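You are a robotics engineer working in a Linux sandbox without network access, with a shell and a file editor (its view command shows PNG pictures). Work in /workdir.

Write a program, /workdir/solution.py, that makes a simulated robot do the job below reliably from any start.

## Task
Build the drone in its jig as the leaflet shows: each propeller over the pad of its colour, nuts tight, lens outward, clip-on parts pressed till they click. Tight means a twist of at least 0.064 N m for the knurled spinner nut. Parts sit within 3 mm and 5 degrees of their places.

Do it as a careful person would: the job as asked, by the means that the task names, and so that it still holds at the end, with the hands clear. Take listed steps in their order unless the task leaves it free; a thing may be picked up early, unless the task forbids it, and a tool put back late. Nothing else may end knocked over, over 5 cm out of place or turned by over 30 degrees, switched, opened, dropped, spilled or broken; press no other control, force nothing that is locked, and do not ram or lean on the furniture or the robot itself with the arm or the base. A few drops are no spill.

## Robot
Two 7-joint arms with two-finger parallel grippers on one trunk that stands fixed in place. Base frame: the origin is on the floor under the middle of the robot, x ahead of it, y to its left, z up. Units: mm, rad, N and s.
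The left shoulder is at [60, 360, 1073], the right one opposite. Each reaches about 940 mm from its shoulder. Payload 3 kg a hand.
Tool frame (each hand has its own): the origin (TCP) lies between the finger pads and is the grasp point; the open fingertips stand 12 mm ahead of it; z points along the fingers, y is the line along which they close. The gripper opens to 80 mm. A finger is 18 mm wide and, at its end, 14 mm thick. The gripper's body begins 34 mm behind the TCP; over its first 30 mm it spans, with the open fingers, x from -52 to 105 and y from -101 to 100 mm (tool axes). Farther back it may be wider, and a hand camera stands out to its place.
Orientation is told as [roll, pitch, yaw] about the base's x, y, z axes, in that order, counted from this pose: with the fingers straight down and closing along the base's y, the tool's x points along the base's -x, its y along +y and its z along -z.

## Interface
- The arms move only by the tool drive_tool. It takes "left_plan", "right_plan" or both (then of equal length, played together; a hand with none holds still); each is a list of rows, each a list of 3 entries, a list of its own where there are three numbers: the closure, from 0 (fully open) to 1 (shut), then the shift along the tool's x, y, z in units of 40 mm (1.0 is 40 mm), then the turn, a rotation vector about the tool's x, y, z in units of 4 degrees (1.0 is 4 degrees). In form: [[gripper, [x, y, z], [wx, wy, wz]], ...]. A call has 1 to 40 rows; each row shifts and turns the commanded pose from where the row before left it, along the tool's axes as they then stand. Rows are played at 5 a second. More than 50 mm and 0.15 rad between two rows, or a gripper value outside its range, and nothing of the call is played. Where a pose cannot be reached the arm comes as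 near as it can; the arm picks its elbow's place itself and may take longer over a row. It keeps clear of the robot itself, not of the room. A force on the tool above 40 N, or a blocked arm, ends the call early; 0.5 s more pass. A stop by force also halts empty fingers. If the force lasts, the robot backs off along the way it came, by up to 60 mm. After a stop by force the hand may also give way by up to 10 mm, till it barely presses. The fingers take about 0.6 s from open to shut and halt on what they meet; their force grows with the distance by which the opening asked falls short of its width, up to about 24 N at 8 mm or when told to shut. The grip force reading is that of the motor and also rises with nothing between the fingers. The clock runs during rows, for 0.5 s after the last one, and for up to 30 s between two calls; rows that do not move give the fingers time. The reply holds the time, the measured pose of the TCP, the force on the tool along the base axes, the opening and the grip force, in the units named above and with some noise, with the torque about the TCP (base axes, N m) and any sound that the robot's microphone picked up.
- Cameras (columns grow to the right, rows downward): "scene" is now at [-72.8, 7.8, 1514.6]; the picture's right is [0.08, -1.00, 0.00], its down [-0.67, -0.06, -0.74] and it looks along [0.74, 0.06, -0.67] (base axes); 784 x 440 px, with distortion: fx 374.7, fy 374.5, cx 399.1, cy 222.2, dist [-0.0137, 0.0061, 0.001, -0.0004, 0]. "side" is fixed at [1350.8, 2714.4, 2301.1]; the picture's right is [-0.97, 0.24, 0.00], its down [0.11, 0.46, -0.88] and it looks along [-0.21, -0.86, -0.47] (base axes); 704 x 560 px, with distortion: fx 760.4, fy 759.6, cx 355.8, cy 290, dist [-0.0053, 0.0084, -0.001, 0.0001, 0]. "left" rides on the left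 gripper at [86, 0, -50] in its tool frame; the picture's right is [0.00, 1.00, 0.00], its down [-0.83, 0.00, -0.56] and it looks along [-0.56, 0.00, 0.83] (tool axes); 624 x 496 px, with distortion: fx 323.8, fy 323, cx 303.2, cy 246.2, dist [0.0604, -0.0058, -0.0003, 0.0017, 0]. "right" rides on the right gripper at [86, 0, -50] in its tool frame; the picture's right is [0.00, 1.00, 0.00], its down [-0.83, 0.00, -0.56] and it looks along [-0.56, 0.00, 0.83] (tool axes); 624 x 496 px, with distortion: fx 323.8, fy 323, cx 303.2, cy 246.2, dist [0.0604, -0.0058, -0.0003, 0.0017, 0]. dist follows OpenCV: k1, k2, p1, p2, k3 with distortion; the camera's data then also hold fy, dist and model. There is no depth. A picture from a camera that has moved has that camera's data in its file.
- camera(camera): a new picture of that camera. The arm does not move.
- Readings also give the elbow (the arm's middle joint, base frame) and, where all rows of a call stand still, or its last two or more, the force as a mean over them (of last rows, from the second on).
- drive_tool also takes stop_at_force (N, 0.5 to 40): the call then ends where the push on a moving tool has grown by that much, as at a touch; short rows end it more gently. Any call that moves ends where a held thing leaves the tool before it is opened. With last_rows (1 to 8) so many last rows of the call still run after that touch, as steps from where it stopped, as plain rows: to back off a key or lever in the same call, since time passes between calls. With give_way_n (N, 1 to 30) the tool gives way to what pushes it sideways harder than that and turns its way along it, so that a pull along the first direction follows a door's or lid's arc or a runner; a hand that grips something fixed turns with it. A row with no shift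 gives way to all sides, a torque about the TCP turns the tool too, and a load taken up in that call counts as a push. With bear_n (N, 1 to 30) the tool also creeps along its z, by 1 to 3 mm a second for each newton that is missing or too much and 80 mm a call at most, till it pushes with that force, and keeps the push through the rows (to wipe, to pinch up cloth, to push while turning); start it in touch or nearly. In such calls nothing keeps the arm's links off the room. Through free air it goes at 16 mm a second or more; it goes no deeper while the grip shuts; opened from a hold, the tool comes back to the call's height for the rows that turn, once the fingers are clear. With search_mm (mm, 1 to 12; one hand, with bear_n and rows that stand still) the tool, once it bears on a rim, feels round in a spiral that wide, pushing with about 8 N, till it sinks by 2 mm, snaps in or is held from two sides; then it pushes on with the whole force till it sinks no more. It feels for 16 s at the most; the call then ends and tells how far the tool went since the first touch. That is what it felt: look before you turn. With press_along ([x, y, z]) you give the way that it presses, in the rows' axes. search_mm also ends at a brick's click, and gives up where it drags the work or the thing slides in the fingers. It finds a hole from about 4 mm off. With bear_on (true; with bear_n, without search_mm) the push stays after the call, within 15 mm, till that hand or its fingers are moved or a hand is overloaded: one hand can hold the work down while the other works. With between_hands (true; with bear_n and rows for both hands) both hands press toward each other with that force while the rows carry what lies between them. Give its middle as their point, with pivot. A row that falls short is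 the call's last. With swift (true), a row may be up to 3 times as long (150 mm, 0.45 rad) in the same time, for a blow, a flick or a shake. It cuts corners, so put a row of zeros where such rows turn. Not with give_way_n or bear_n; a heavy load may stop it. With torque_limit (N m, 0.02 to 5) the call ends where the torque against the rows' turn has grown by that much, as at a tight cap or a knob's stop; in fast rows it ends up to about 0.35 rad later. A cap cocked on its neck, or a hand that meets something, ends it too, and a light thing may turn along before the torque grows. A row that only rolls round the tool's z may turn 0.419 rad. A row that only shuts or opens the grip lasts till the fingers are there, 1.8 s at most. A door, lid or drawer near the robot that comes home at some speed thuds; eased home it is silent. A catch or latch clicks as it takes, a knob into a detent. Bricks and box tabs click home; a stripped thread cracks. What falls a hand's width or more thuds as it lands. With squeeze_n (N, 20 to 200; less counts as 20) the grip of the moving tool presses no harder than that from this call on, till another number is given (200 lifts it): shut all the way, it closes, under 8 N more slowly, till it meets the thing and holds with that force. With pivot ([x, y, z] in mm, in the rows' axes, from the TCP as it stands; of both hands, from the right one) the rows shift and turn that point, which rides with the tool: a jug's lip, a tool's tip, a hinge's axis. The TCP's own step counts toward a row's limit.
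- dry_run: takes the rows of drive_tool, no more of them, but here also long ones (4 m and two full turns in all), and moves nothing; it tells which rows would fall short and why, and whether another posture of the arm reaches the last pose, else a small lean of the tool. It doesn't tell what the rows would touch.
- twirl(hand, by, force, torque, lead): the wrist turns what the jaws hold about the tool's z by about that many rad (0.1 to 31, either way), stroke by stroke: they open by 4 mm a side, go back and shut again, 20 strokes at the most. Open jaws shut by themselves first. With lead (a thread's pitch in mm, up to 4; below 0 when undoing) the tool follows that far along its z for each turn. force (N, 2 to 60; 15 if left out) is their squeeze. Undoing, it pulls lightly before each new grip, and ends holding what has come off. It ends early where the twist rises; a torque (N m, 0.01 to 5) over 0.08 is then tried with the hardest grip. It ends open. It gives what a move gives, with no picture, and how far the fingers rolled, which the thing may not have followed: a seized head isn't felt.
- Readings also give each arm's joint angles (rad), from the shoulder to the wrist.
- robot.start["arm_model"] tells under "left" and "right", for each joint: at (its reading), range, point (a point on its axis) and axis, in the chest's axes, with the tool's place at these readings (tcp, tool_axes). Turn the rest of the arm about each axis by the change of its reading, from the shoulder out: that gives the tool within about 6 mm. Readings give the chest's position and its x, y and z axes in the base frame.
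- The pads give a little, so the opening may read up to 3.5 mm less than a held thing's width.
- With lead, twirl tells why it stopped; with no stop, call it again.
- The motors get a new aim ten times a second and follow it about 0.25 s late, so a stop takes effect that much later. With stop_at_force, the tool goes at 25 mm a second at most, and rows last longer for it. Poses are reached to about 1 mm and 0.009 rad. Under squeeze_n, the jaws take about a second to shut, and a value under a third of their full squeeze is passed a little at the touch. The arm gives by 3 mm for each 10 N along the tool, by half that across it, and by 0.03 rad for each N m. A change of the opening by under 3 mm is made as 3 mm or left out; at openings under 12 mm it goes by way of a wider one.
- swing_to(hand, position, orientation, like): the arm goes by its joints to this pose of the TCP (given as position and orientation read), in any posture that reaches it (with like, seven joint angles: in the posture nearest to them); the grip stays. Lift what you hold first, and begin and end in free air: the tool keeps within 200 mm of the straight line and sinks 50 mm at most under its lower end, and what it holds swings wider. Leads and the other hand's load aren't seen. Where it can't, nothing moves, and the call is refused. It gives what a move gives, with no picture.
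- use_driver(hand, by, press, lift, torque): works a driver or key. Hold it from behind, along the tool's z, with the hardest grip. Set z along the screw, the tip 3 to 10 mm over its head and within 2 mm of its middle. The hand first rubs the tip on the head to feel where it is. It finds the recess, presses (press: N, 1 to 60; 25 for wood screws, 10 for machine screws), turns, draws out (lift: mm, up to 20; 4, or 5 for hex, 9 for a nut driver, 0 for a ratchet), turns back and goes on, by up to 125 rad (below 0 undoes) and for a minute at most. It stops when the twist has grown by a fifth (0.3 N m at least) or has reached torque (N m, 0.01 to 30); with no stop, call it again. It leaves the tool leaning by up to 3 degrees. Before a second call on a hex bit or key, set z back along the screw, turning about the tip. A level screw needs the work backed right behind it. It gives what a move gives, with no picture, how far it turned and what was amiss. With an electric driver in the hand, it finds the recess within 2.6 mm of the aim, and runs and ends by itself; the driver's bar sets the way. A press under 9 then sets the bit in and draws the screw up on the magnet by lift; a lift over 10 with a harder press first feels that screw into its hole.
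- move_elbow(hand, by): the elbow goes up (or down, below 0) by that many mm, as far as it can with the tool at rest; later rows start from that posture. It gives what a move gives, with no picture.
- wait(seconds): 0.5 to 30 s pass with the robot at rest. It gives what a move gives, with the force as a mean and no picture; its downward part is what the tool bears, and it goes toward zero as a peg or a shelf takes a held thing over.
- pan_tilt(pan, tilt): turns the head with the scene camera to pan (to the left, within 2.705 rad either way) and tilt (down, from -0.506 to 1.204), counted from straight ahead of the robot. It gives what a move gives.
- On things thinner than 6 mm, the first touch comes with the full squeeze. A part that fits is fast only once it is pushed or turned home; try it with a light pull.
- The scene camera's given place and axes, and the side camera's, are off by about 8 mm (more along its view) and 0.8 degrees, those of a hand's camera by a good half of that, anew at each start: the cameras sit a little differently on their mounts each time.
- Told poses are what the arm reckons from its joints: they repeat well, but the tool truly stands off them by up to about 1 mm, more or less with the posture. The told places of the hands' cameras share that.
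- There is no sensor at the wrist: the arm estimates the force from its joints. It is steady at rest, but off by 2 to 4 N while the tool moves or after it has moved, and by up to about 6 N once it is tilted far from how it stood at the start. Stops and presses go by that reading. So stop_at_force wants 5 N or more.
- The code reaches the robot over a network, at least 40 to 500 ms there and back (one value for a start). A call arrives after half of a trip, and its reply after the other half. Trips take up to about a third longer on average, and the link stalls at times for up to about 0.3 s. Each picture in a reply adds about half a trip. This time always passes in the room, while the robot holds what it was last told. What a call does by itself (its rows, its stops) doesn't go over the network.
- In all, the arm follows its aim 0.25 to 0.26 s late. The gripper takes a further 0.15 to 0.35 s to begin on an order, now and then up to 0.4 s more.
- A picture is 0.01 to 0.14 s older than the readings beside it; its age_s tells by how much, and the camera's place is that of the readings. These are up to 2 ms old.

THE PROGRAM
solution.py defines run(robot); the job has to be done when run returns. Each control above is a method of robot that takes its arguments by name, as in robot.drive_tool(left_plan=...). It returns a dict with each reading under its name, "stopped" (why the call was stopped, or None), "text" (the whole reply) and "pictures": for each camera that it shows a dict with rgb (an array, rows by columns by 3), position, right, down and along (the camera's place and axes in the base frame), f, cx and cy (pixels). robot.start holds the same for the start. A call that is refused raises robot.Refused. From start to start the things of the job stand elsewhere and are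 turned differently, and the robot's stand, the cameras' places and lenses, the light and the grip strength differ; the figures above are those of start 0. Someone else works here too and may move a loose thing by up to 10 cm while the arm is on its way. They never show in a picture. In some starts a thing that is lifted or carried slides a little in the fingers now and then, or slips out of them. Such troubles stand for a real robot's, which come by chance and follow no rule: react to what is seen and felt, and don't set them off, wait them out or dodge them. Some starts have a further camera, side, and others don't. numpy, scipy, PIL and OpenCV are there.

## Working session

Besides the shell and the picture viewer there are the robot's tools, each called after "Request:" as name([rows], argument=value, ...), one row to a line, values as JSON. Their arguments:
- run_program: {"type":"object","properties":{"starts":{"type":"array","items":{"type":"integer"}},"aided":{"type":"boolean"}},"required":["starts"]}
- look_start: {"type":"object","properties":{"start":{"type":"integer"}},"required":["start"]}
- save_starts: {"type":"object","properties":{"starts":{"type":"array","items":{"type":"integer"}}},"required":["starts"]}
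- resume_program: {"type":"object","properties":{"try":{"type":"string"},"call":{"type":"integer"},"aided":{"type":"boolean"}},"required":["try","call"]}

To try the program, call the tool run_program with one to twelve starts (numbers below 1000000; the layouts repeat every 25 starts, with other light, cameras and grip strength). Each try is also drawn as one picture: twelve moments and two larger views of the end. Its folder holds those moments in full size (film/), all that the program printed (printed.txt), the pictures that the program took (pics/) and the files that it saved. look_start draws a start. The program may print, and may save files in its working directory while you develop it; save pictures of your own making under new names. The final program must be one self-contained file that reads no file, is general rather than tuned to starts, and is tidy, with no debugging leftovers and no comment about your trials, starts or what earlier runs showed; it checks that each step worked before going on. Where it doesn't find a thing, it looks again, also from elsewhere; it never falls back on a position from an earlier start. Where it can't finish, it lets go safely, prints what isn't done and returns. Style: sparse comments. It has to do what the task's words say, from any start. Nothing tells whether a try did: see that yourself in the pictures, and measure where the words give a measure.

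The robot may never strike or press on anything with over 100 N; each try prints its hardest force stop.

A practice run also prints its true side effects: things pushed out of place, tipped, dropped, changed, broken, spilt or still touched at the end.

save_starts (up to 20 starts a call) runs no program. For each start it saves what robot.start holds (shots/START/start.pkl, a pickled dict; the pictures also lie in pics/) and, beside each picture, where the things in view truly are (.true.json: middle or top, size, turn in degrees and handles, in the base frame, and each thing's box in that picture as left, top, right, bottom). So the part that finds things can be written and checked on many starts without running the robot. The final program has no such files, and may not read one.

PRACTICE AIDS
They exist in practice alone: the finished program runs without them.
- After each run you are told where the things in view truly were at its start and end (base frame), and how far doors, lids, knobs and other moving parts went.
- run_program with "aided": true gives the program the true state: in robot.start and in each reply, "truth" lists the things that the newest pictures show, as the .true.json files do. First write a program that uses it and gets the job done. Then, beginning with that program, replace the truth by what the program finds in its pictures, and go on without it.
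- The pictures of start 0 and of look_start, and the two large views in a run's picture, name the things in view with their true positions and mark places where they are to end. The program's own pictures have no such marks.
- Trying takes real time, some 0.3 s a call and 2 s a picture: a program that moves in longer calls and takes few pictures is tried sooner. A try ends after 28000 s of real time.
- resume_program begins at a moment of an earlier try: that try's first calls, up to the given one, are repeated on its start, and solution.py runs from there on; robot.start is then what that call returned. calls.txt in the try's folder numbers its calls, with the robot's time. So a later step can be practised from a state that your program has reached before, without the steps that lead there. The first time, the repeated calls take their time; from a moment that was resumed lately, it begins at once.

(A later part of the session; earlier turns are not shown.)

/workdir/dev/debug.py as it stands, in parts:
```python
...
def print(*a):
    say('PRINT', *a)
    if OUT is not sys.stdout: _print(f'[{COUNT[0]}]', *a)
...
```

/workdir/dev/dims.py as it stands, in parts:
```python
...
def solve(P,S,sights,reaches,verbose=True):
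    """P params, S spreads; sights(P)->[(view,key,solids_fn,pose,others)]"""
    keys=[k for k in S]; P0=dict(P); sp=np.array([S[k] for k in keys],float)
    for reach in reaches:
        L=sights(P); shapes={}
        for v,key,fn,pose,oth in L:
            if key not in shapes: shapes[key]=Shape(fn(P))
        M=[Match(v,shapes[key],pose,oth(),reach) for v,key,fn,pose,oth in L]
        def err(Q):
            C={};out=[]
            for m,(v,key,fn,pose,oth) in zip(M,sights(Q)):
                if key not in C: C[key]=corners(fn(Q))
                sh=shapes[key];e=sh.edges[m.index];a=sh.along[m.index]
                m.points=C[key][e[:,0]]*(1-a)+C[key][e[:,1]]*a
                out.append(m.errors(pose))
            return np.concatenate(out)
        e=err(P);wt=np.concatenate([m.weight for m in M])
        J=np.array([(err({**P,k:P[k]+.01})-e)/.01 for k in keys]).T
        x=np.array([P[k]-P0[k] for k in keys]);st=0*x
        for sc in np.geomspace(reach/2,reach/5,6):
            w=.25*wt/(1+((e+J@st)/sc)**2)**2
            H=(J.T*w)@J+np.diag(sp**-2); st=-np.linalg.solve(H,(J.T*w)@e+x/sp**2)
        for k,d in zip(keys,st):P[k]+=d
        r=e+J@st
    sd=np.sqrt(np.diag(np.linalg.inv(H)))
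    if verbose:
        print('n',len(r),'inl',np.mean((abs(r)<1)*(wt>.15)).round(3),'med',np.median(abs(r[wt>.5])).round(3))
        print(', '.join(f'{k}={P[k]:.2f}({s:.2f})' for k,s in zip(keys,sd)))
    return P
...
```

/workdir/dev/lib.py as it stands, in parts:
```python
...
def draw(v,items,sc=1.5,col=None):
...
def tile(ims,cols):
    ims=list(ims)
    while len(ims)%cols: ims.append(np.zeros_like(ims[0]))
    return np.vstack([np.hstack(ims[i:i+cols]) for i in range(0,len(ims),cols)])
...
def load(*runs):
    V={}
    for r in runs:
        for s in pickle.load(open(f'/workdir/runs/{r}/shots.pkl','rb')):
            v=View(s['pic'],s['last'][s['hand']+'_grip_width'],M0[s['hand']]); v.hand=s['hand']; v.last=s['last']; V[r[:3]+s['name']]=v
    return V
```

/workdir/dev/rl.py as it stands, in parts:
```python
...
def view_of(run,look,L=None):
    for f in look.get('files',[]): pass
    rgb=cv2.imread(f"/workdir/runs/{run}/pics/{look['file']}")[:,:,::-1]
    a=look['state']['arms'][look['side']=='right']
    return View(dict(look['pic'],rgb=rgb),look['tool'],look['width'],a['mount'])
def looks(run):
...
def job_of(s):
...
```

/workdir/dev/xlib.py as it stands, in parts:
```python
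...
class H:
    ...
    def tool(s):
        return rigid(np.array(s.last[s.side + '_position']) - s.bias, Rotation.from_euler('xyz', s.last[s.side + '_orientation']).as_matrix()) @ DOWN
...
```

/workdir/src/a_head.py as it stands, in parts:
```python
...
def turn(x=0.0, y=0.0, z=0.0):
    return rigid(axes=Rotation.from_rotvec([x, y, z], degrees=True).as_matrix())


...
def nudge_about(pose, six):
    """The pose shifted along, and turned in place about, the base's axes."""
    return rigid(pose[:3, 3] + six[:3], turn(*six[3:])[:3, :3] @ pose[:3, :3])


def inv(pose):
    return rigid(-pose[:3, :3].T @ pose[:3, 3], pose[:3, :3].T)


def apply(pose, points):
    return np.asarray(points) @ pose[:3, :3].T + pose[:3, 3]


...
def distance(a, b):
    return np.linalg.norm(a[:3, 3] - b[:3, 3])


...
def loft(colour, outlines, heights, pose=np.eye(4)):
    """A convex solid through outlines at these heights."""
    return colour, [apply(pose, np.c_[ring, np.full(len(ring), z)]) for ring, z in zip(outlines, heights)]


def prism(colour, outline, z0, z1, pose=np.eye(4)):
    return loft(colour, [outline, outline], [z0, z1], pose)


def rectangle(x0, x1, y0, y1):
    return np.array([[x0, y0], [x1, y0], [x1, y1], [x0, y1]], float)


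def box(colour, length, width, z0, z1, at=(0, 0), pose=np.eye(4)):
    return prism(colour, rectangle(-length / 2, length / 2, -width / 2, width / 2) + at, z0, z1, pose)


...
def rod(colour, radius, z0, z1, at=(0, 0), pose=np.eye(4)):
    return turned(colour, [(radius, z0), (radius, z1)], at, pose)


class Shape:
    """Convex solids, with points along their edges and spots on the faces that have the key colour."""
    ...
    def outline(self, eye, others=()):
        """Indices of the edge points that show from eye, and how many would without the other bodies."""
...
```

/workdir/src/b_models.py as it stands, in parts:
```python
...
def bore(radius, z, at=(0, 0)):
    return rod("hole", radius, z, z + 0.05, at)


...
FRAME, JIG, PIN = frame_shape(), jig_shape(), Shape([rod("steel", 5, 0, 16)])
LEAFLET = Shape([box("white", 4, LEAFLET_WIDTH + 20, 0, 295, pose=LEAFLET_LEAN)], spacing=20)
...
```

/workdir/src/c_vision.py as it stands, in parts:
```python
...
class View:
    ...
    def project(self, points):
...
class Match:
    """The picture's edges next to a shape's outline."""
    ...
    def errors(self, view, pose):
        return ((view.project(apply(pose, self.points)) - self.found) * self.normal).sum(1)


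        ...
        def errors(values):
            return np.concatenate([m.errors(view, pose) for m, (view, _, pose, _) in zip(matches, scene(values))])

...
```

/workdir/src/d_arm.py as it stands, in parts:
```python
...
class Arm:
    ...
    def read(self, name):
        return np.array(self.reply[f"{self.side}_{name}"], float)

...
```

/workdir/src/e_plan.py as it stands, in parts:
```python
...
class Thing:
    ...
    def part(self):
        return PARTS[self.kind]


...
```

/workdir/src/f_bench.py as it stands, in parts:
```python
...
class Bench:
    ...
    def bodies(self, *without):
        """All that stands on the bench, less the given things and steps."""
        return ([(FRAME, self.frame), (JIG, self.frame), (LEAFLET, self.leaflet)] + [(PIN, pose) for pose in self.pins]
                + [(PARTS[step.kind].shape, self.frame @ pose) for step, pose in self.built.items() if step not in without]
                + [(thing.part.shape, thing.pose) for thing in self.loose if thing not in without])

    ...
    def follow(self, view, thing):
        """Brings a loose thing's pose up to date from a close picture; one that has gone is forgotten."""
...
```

```bash
cd /workdir && cat > dev/dims2.py <<'EOF'
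exec(open('/workdir/dev/rl.py').read())
def corners(solids): return np.vstack([np.vstack(s[1]) for s in solids])
def fitdims(fn,P,S,sights,reaches=(4,3,2,2),spacing=1.5):
    """sights: [view,pose0,others,spread6]"""
    keys=list(S); P=dict(P); P0=dict(P); N=np.zeros((len(sights),6)); sp=np.r_[[S[k] for k in keys],np.concatenate([s[3] for s in sights])]
    for reach in reaches:
        sh=Shape(fn(P),spacing=spacing); M=[]
        for s,n in zip(sights,N):
            m=Match(s[0],sh,nudge_about(s[1],n),s[2],reach)
            m.index=cdist(m.points,sh.points).argmin(1) if len(m.points) else np.zeros(0,int); M.append(m)
        def err(Q,N,only=None):
            C=corners(fn(Q)) if Q is not None else None; out=[]
            for i,(m,s,n) in enumerate(zip(M,sights,N)):
                if C is not None:
                    e=sh.edges[m.index]; a=sh.along[m.index]; m.points=C[e[:,0]]*(1-a)+C[e[:,1]]*a
                out.append(m.errors(s[0],nudge_about(s[1],n)))
            return out
        J=[np.concatenate(err({**P,k:P[k]+.01},N)) for k in keys]; E=err(P,N); e=np.concatenate(E); J=[(j-e)/.01 for j in J]
        off=np.r_[0,np.cumsum([len(x) for x in E])]
        D=[err(None,N+.01*d) for d in np.eye(6)]
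        for i in range(len(sights)):
            for d in D:
                c=np.zeros(len(e)); c[off[i]:off[i+1]]=(d[i]-E[i])/.01; J.append(c)
        J=np.array(J).T; wt=np.concatenate([m.weight for m in M])
        x=np.r_[[P[k]-P0[k] for k in keys],N.ravel()]; st=0*x
        for sc in np.geomspace(reach/2,reach/5,6):
            w=.25*wt/(1+((e+J@st)/sc)**2)**2
            H=(J.T*w)@J+np.diag(sp**-2.); st=-np.linalg.solve(H,(J.T*w)@e+x/sp**2)
        for k,d in zip(keys,st): P[k]+=d
        N=N+st[len(keys):].reshape(-1,6); r=e+J@st
    sd=np.sqrt(np.diag(np.linalg.inv(H)))
    print('n',len(r),'inl',np.mean((abs(r)<1)*(wt>.15)).round(3),'med',np.median(abs(r[wt>.5])).round(3))
    print(', '.join(f'{k}={P[k]:.2f}({s:.2f})' for k,s in zip(keys,sd)))
    return P,N
def crop(v,sh,pose,oth,sc=3,size=(640,800),text=''):
    im=draw(v,[(sh,pose,oth)],sc); c=(v.project(apply(pose,sh.middle))*sc)
    im=cv2.getRectSubPix(im,size,(float(c[0]),float(c[1]))); cv2.putText(im,text,(5,22),0,.7,(255,0,255),2); return im
EOF
cat > dev/t1.py <<'EOF'
exec(open('/workdir/dev/dims2.py').read())
S=[]
for k in range(6):
    run=f'017_start{k}'; n=0; held=False
    for l in looks(run):
        j=job_of(l['state']); a=j.arms[l['side']=='right']
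        if a.load and a.load.thing.kind=='battery':
            if not held: v=view_of(run,l); S.append([v,v.tool@inv(a.load.grasp),[],np.array([.7,.7,.7,.3,1,.7])])
            held=True
        else:
            held=False
            for t in j.loose:
                if t.kind=='battery' and l['why']=='take' and n<3:
                    v=view_of(run,l)
                    if v.outline(t.part.shape,t.pose,j.bodies(t))[2]>.7 and distance(v.camera,t.pose)<160:
                        j.follow(v,t); S.append([v,t.pose,j.bodies(t),np.array([1,1,.5,.1,.1,1])]); n+=1
S=S[:60]; print(len(S))
def fn(P):
    L,W,H,c=P['L'],P['W'],P['H'],P['c']
    def ring(i,x0=None,x1=None):
        a,b=L/2-i,W/2-i
        return rectangle(-a if x0 is None else x0,a if x1 is None else x1,-b,b)
    return [loft('yellow',[ring(0),ring(0),ring(c)],[0,H-c,H]),bore(P['r'],H+P['dz'])]+[prism('black',rectangle(P['x0'],L/2-P['e'],-W/2+P['f'],W/2-P['f']),H,H+.05,turn(z=s)) for s in (0,180)]
P=dict(L=59.7,W=33.3,H=27,c=.9,r=6.4,x0=21.15,e=.3,f=.3,dz=0)
P,N=fitdims(fn,P,dict(L=1,W=1,H=1,c=.3,r=1,x0=1,e=1,f=.5,dz=.5),S)
print(N[:24])
sh=Shape(fn(P),'yellow')
cv2.imwrite('v/a.png',cv2.resize(tile([crop(s[0],sh,nudge_about(s[1],n),s[2]) for s,n in list(zip(S,N))[1::5][:10]],5),None,fx=.6,fy=.6,interpolation=cv2.INTER_AREA))
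EOF
OMP_NUM_THREADS=1 python3 dev/t1.py
```

```text
48
n 16032 inl 0.798 med 0.289
L=59.16(0.12), W=33.02(0.05), H=27.05(0.12), c=0.13(0.07), r=6.72(0.02), x0=21.13(0.05), e=-0.30(0.04), f=0.14(0.03), dz=0.68(0.06)
[[ 0.03  0.09  0.05  0.   -0.01  0.07]
 [ 0.01 -0.    0.54 -0.01 -0.14 -0.02]
 [ 0.02  0.1   0.22  0.    0.    0.  ]
 [-0.2   0.01  0.12 -0.01 -0.03  0.25]
 [-0.06 -0.04  0.28 -0.    0.01  0.13]
 [ 0.04  0.01 -0.93  0.   -0.18  0.12]
 [ 0.02 -0.06  0.2  -0.01  0.39  0.19]
 [-0.3  -0.07 -0.06 -0.03  0.52  0.03]
 [-0.12 -0.   -0.    0.01  0.47  0.4 ]
 [ 0.02  0.07  0.03 -0.   -0.    0.01]
 [ 0.03 -0.08  0.05 -0.   -0.   -0.1 ]
 [ 0.02  0.13 -0.01 -0.   -0.    0.03]
 [ 0.21  0.16  0.22 -0.02 -0.07  0.05]
 [-0.28 -0.24 -0.33  0.01  0.15 -0.31]
 [ 0.15 -0.01  0.15 -0.01  0.06  0.21]
 [-0.12 -0.07 -0.02 -0.02  0.19 -0.01]
 [ 0.38 -0.04  0.   -0.07  0.11 -0.02]
 [-0.07  0.07 -0.12 -0.    0.   -0.11]
 [ 0.32 -0.11  0.08 -0.01 -0.86 -0.29]
 [-0.   -0.03  0.03 -0.    0.01  0.04]
 [ 0.11 -0.07 -0.34 -0.01  0.35 -0.11]
 [-0.   -0.02 -0.06  0.   -0.   -0.11]
 [-0.22  0.07 -0.21 -0.01  0.27 -0.06]
 [ 0.4   0.02 -0.31  0.03 -0.96  0.04]]
```

View /workdir/v/a.png

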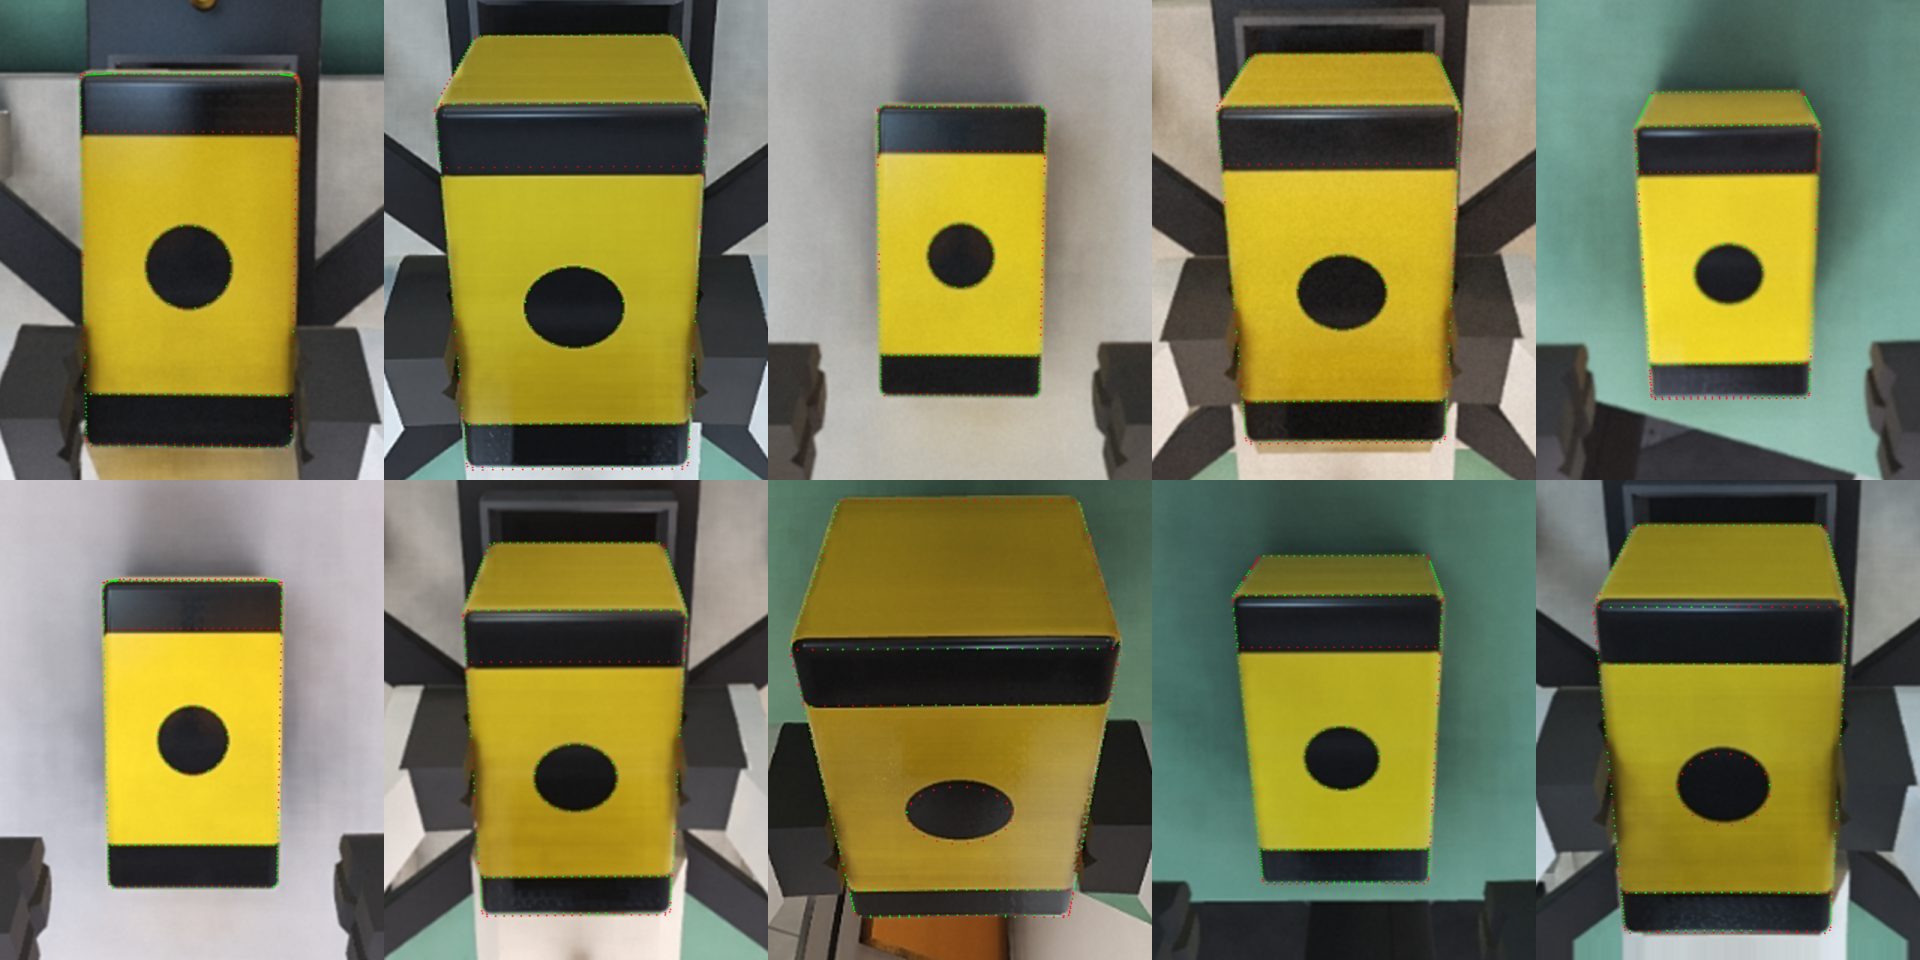

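```bash
cd /workdir && python3 - <<'EOF'
s=open('dev/t1.py').read()
a=s.index('def fn(P):'); b=s.index('print(N[:24])')
s=s[:a]+'''def fn(P):
    L,W,H=P['L'],P['W'],P['H']
    r=rectangle(P['x0'],L/2-P['e'],-W/2+P['f'],W/2-P['f']); c=P['c']
    r2=r+np.array([[c,c],[-c,c],[-c,-c],[c,-c]])
    return [box('yellow',L,W,0,H),rod('black',P['r'],H,H+P['dz'])]+[loft('black',[r,r,r2],[H,H+P['t']-c,H+P['t']],turn(z=s)) for s in (0,180)]
P=dict(L=59.2,W=33.,H=26.6,r=6.6,x0=20.7,e=.0,f=.1,dz=.8,t=1.2,c=.5)
P,N=fitdims(fn,P,dict(L=1,W=1,H=1,r=1,x0=1,e=.5,f=.5,dz=.5,t=.5,c=.2),S,(3,3,2,2,2))
print(N.std(0),N.mean(0))
'''+s[b:].replace('print(N[:24])','')
open('dev/t1.py','w').write(s)
EOF
OMP_NUM_THREADS=1 python3 dev/t1.py
```

```text
48
n 15612 inl 0.785 med 0.293
L=59.83(0.10), W=33.08(0.05), H=26.56(0.11), r=6.74(0.03), x0=20.03(0.05), e=-0.03(0.03), f=0.03(0.03), dz=0.96(0.06), t=0.37(0.13), c=0.45(0.16)
[0.21 0.1  0.32 0.02 0.34 0.18] [-0.19  0.01  0.04  0.    0.15  0.03]
```

View /workdir/v/a.png

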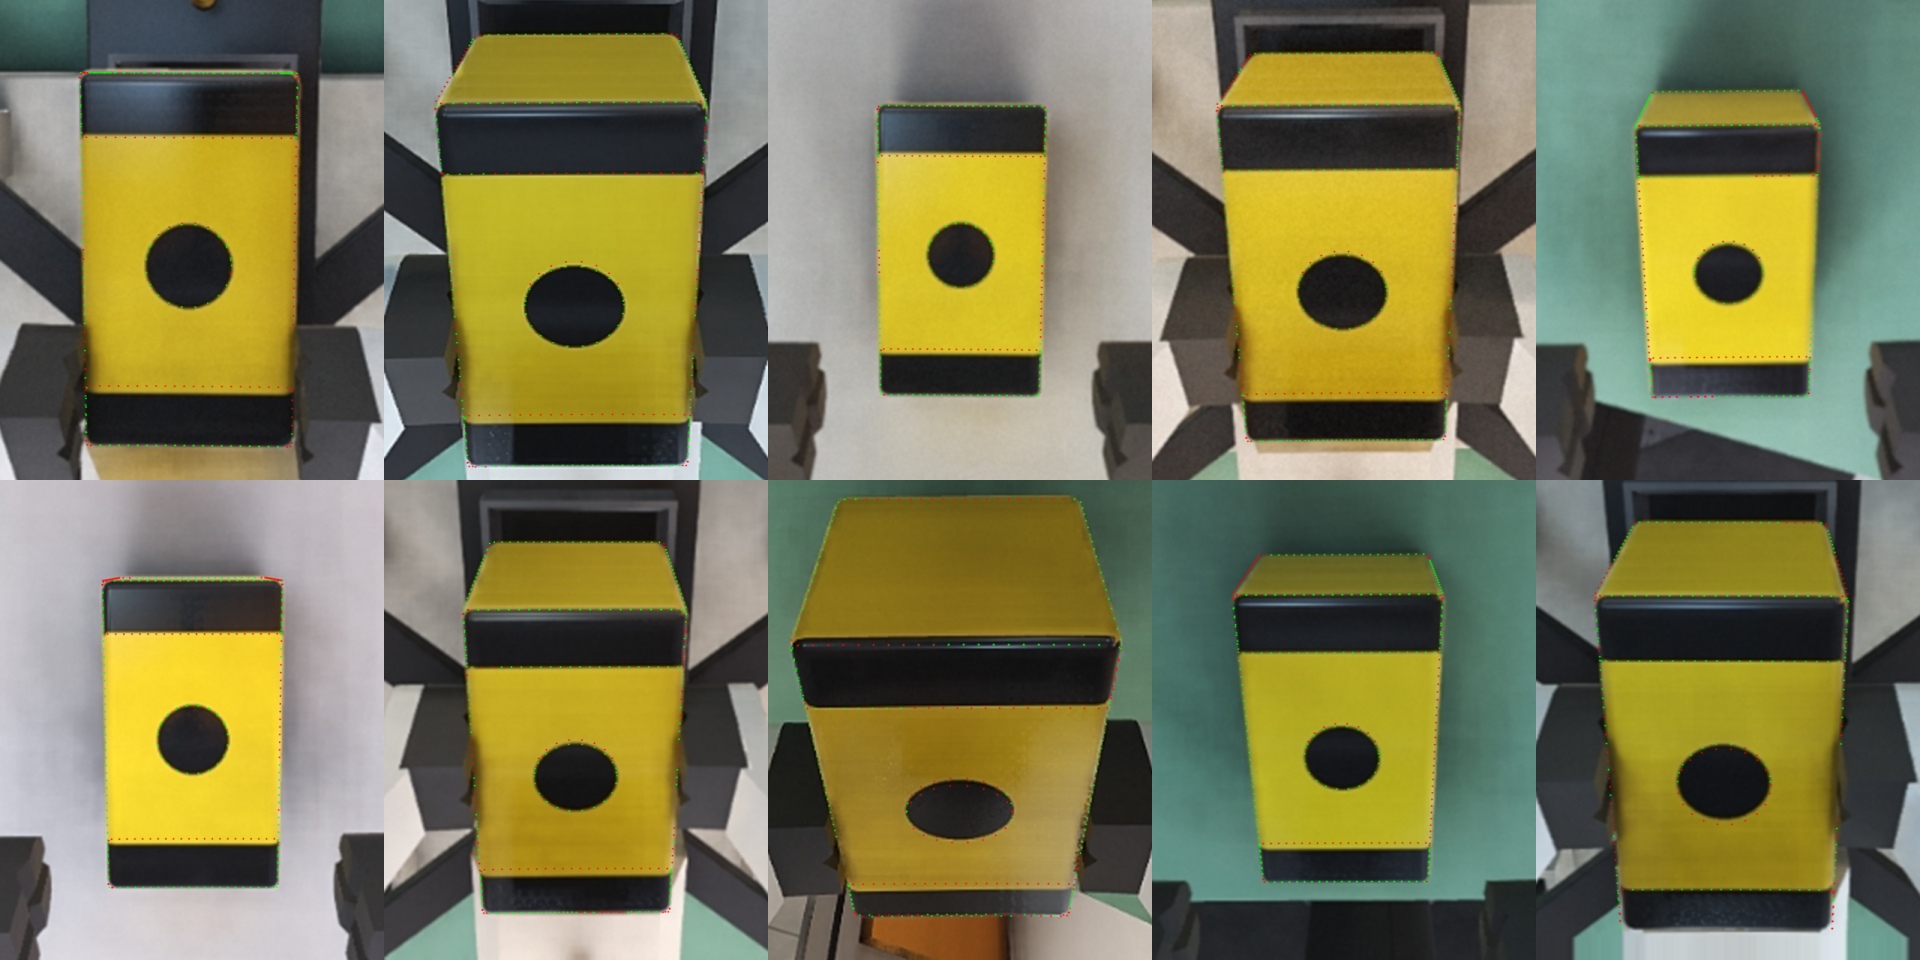

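```bash
cd /workdir && python3 - <<'EOF'
s=open('dev/t1.py').read()
a=s.index('def fn(P):'); b=s.index('print(N.std')
s=s[:a]+'''def fn(P):
    L,W,H=P['L'],P['W'],P['H']
    r=rectangle(P['x0'],L/2-P['e'],-W/2+P['f'],W/2-P['f'])
    return [box('yellow',L,W,0,H),rod('black',P['r'],H,H+P['dz'])]+[prism('black',r,H,H+P['t'],turn(z=s)) for s in (0,180)]
P=dict(L=59.5,W=33.,H=26.,r=6.6,x0=21,e=.0,f=.1,dz=1.2,t=1.5)
P,N=fitdims(fn,P,dict(L=1,W=1,H=1,r=1,x0=.3,e=.5,f=.5,dz=.5,t=.5),S,(3,3,2,2,2))
'''+s[b:]
open('dev/t1.py','w').write(s)
EOF
OMP_NUM_THREADS=1 python3 dev/t1.py
```

```text
48
n 17030 inl 0.771 med 0.263
L=59.65(0.11), W=32.86(0.04), H=27.37(0.10), r=6.75(0.02), x0=20.62(0.04), e=-0.56(0.03), f=0.13(0.03), dz=0.07(0.05), t=0.02(0.03)
[0.24 0.1  0.34 0.02 0.21 0.17] [-0.15 -0.01 -0.03 -0.   -0.03  0.03]
```

View /workdir/v/a.png

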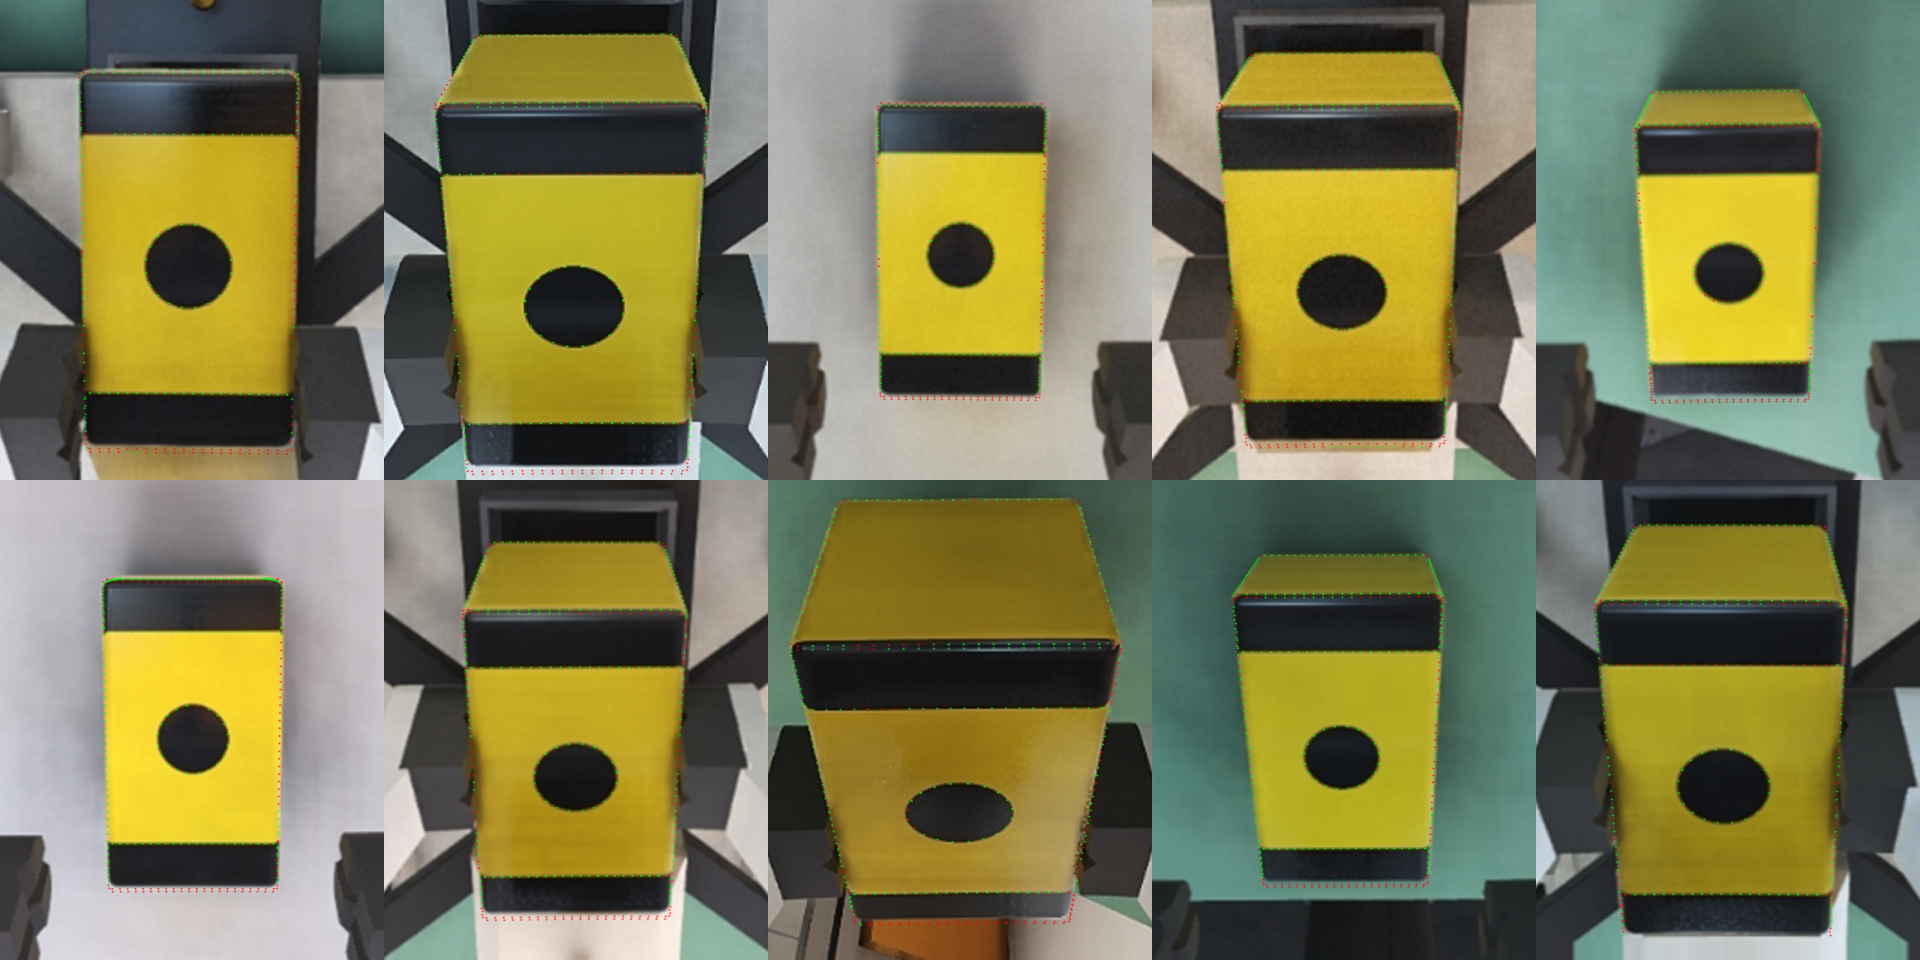

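```bash
cd /workdir && python3 - <<'EOF'
s=open('dev/t1.py').read()
a=s.index('def fn(P):'); b=s.index('print(N.std')
s=s[:a]+'''def fn(P):
    L,W,H,c,x=P['L']/2,P['W']/2,P['H'],P['c'],P['x0']
    foot=rectangle(-L,L,-W,W)
    return [loft('yellow',[foot,foot,rectangle(c-L,L-c,c-W,W-c)],[0,H-c,H]),bore(P['r'],H)]+[loft('black',[rectangle(x,L+.02,-W-.02,W+.02),rectangle(x,L-c,c-W,W-c)],[H-c,H+.03],turn(z=s)) for s in (0,180)]
P=dict(L=59.7,W=33.,H=27.4,r=6.75,x0=20.6,c=.9)
P,N=fitdims(fn,P,dict(L=1,W=1,H=1,r=1,x0=.3,c=.3),S,(3,3,2,2,2))
'''+s[b:]
open('dev/t1.py','w').write(s)
EOF
OMP_NUM_THREADS=1 python3 dev/t1.py
```

```text
48
n 14273 inl 0.88 med 0.263
L=59.88(0.09), W=33.17(0.04), H=27.28(0.10), r=6.78(0.02), x0=20.63(0.04), c=1.05(0.04)
[0.22 0.1  0.33 0.02 0.16 0.17] [-0.21  0.02  0.   -0.   -0.05  0.02]
```

```bash
cd /workdir && cat > dev/show.py <<'EOF'
exec(open('/workdir/dev/rl.py').read())
# show.py run call call ... [-m]: pictures of looks (with the known bodies drawn if -m)
run=sys.argv[1]; calls=[int(a) for a in sys.argv[2:] if a[0]!='-']; ims=[]
L=looks(run)
for c in calls:
    l=min(L,key=lambda l:abs(l['call']-c)); v=view_of(run,l); items=[]
    if '-m' in sys.argv and l['state']['frame'] is not None:
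        j=job_of(l['state']); a=j.arms[l['side']=='right']; B=j.bodies()
        if a.load: B.append((a.load.thing.part.shape,v.tool@inv(a.load.hold)))
        items=[(s,p,[b for b in B if b[1] is not p]) for s,p in B if s not in (LEAFLET,JIG)]
    sc=2 if len(calls)==1 else 1.5 if len(calls)<=4 else 1
    im=draw(v,items,sc); cv2.putText(im,f"{l['call']} {l['side']} {l['why']}",(5,20),0,.6,(255,0,255),2); ims.append(im)
cv2.imwrite('/workdir/v/a.png',tile(ims,1 if len(ims)==1 else 2 if len(ims)<=4 else 3))
EOF
python3 dev/show.py 017_start1 196 198 70 81
```

```text
(no output)
```

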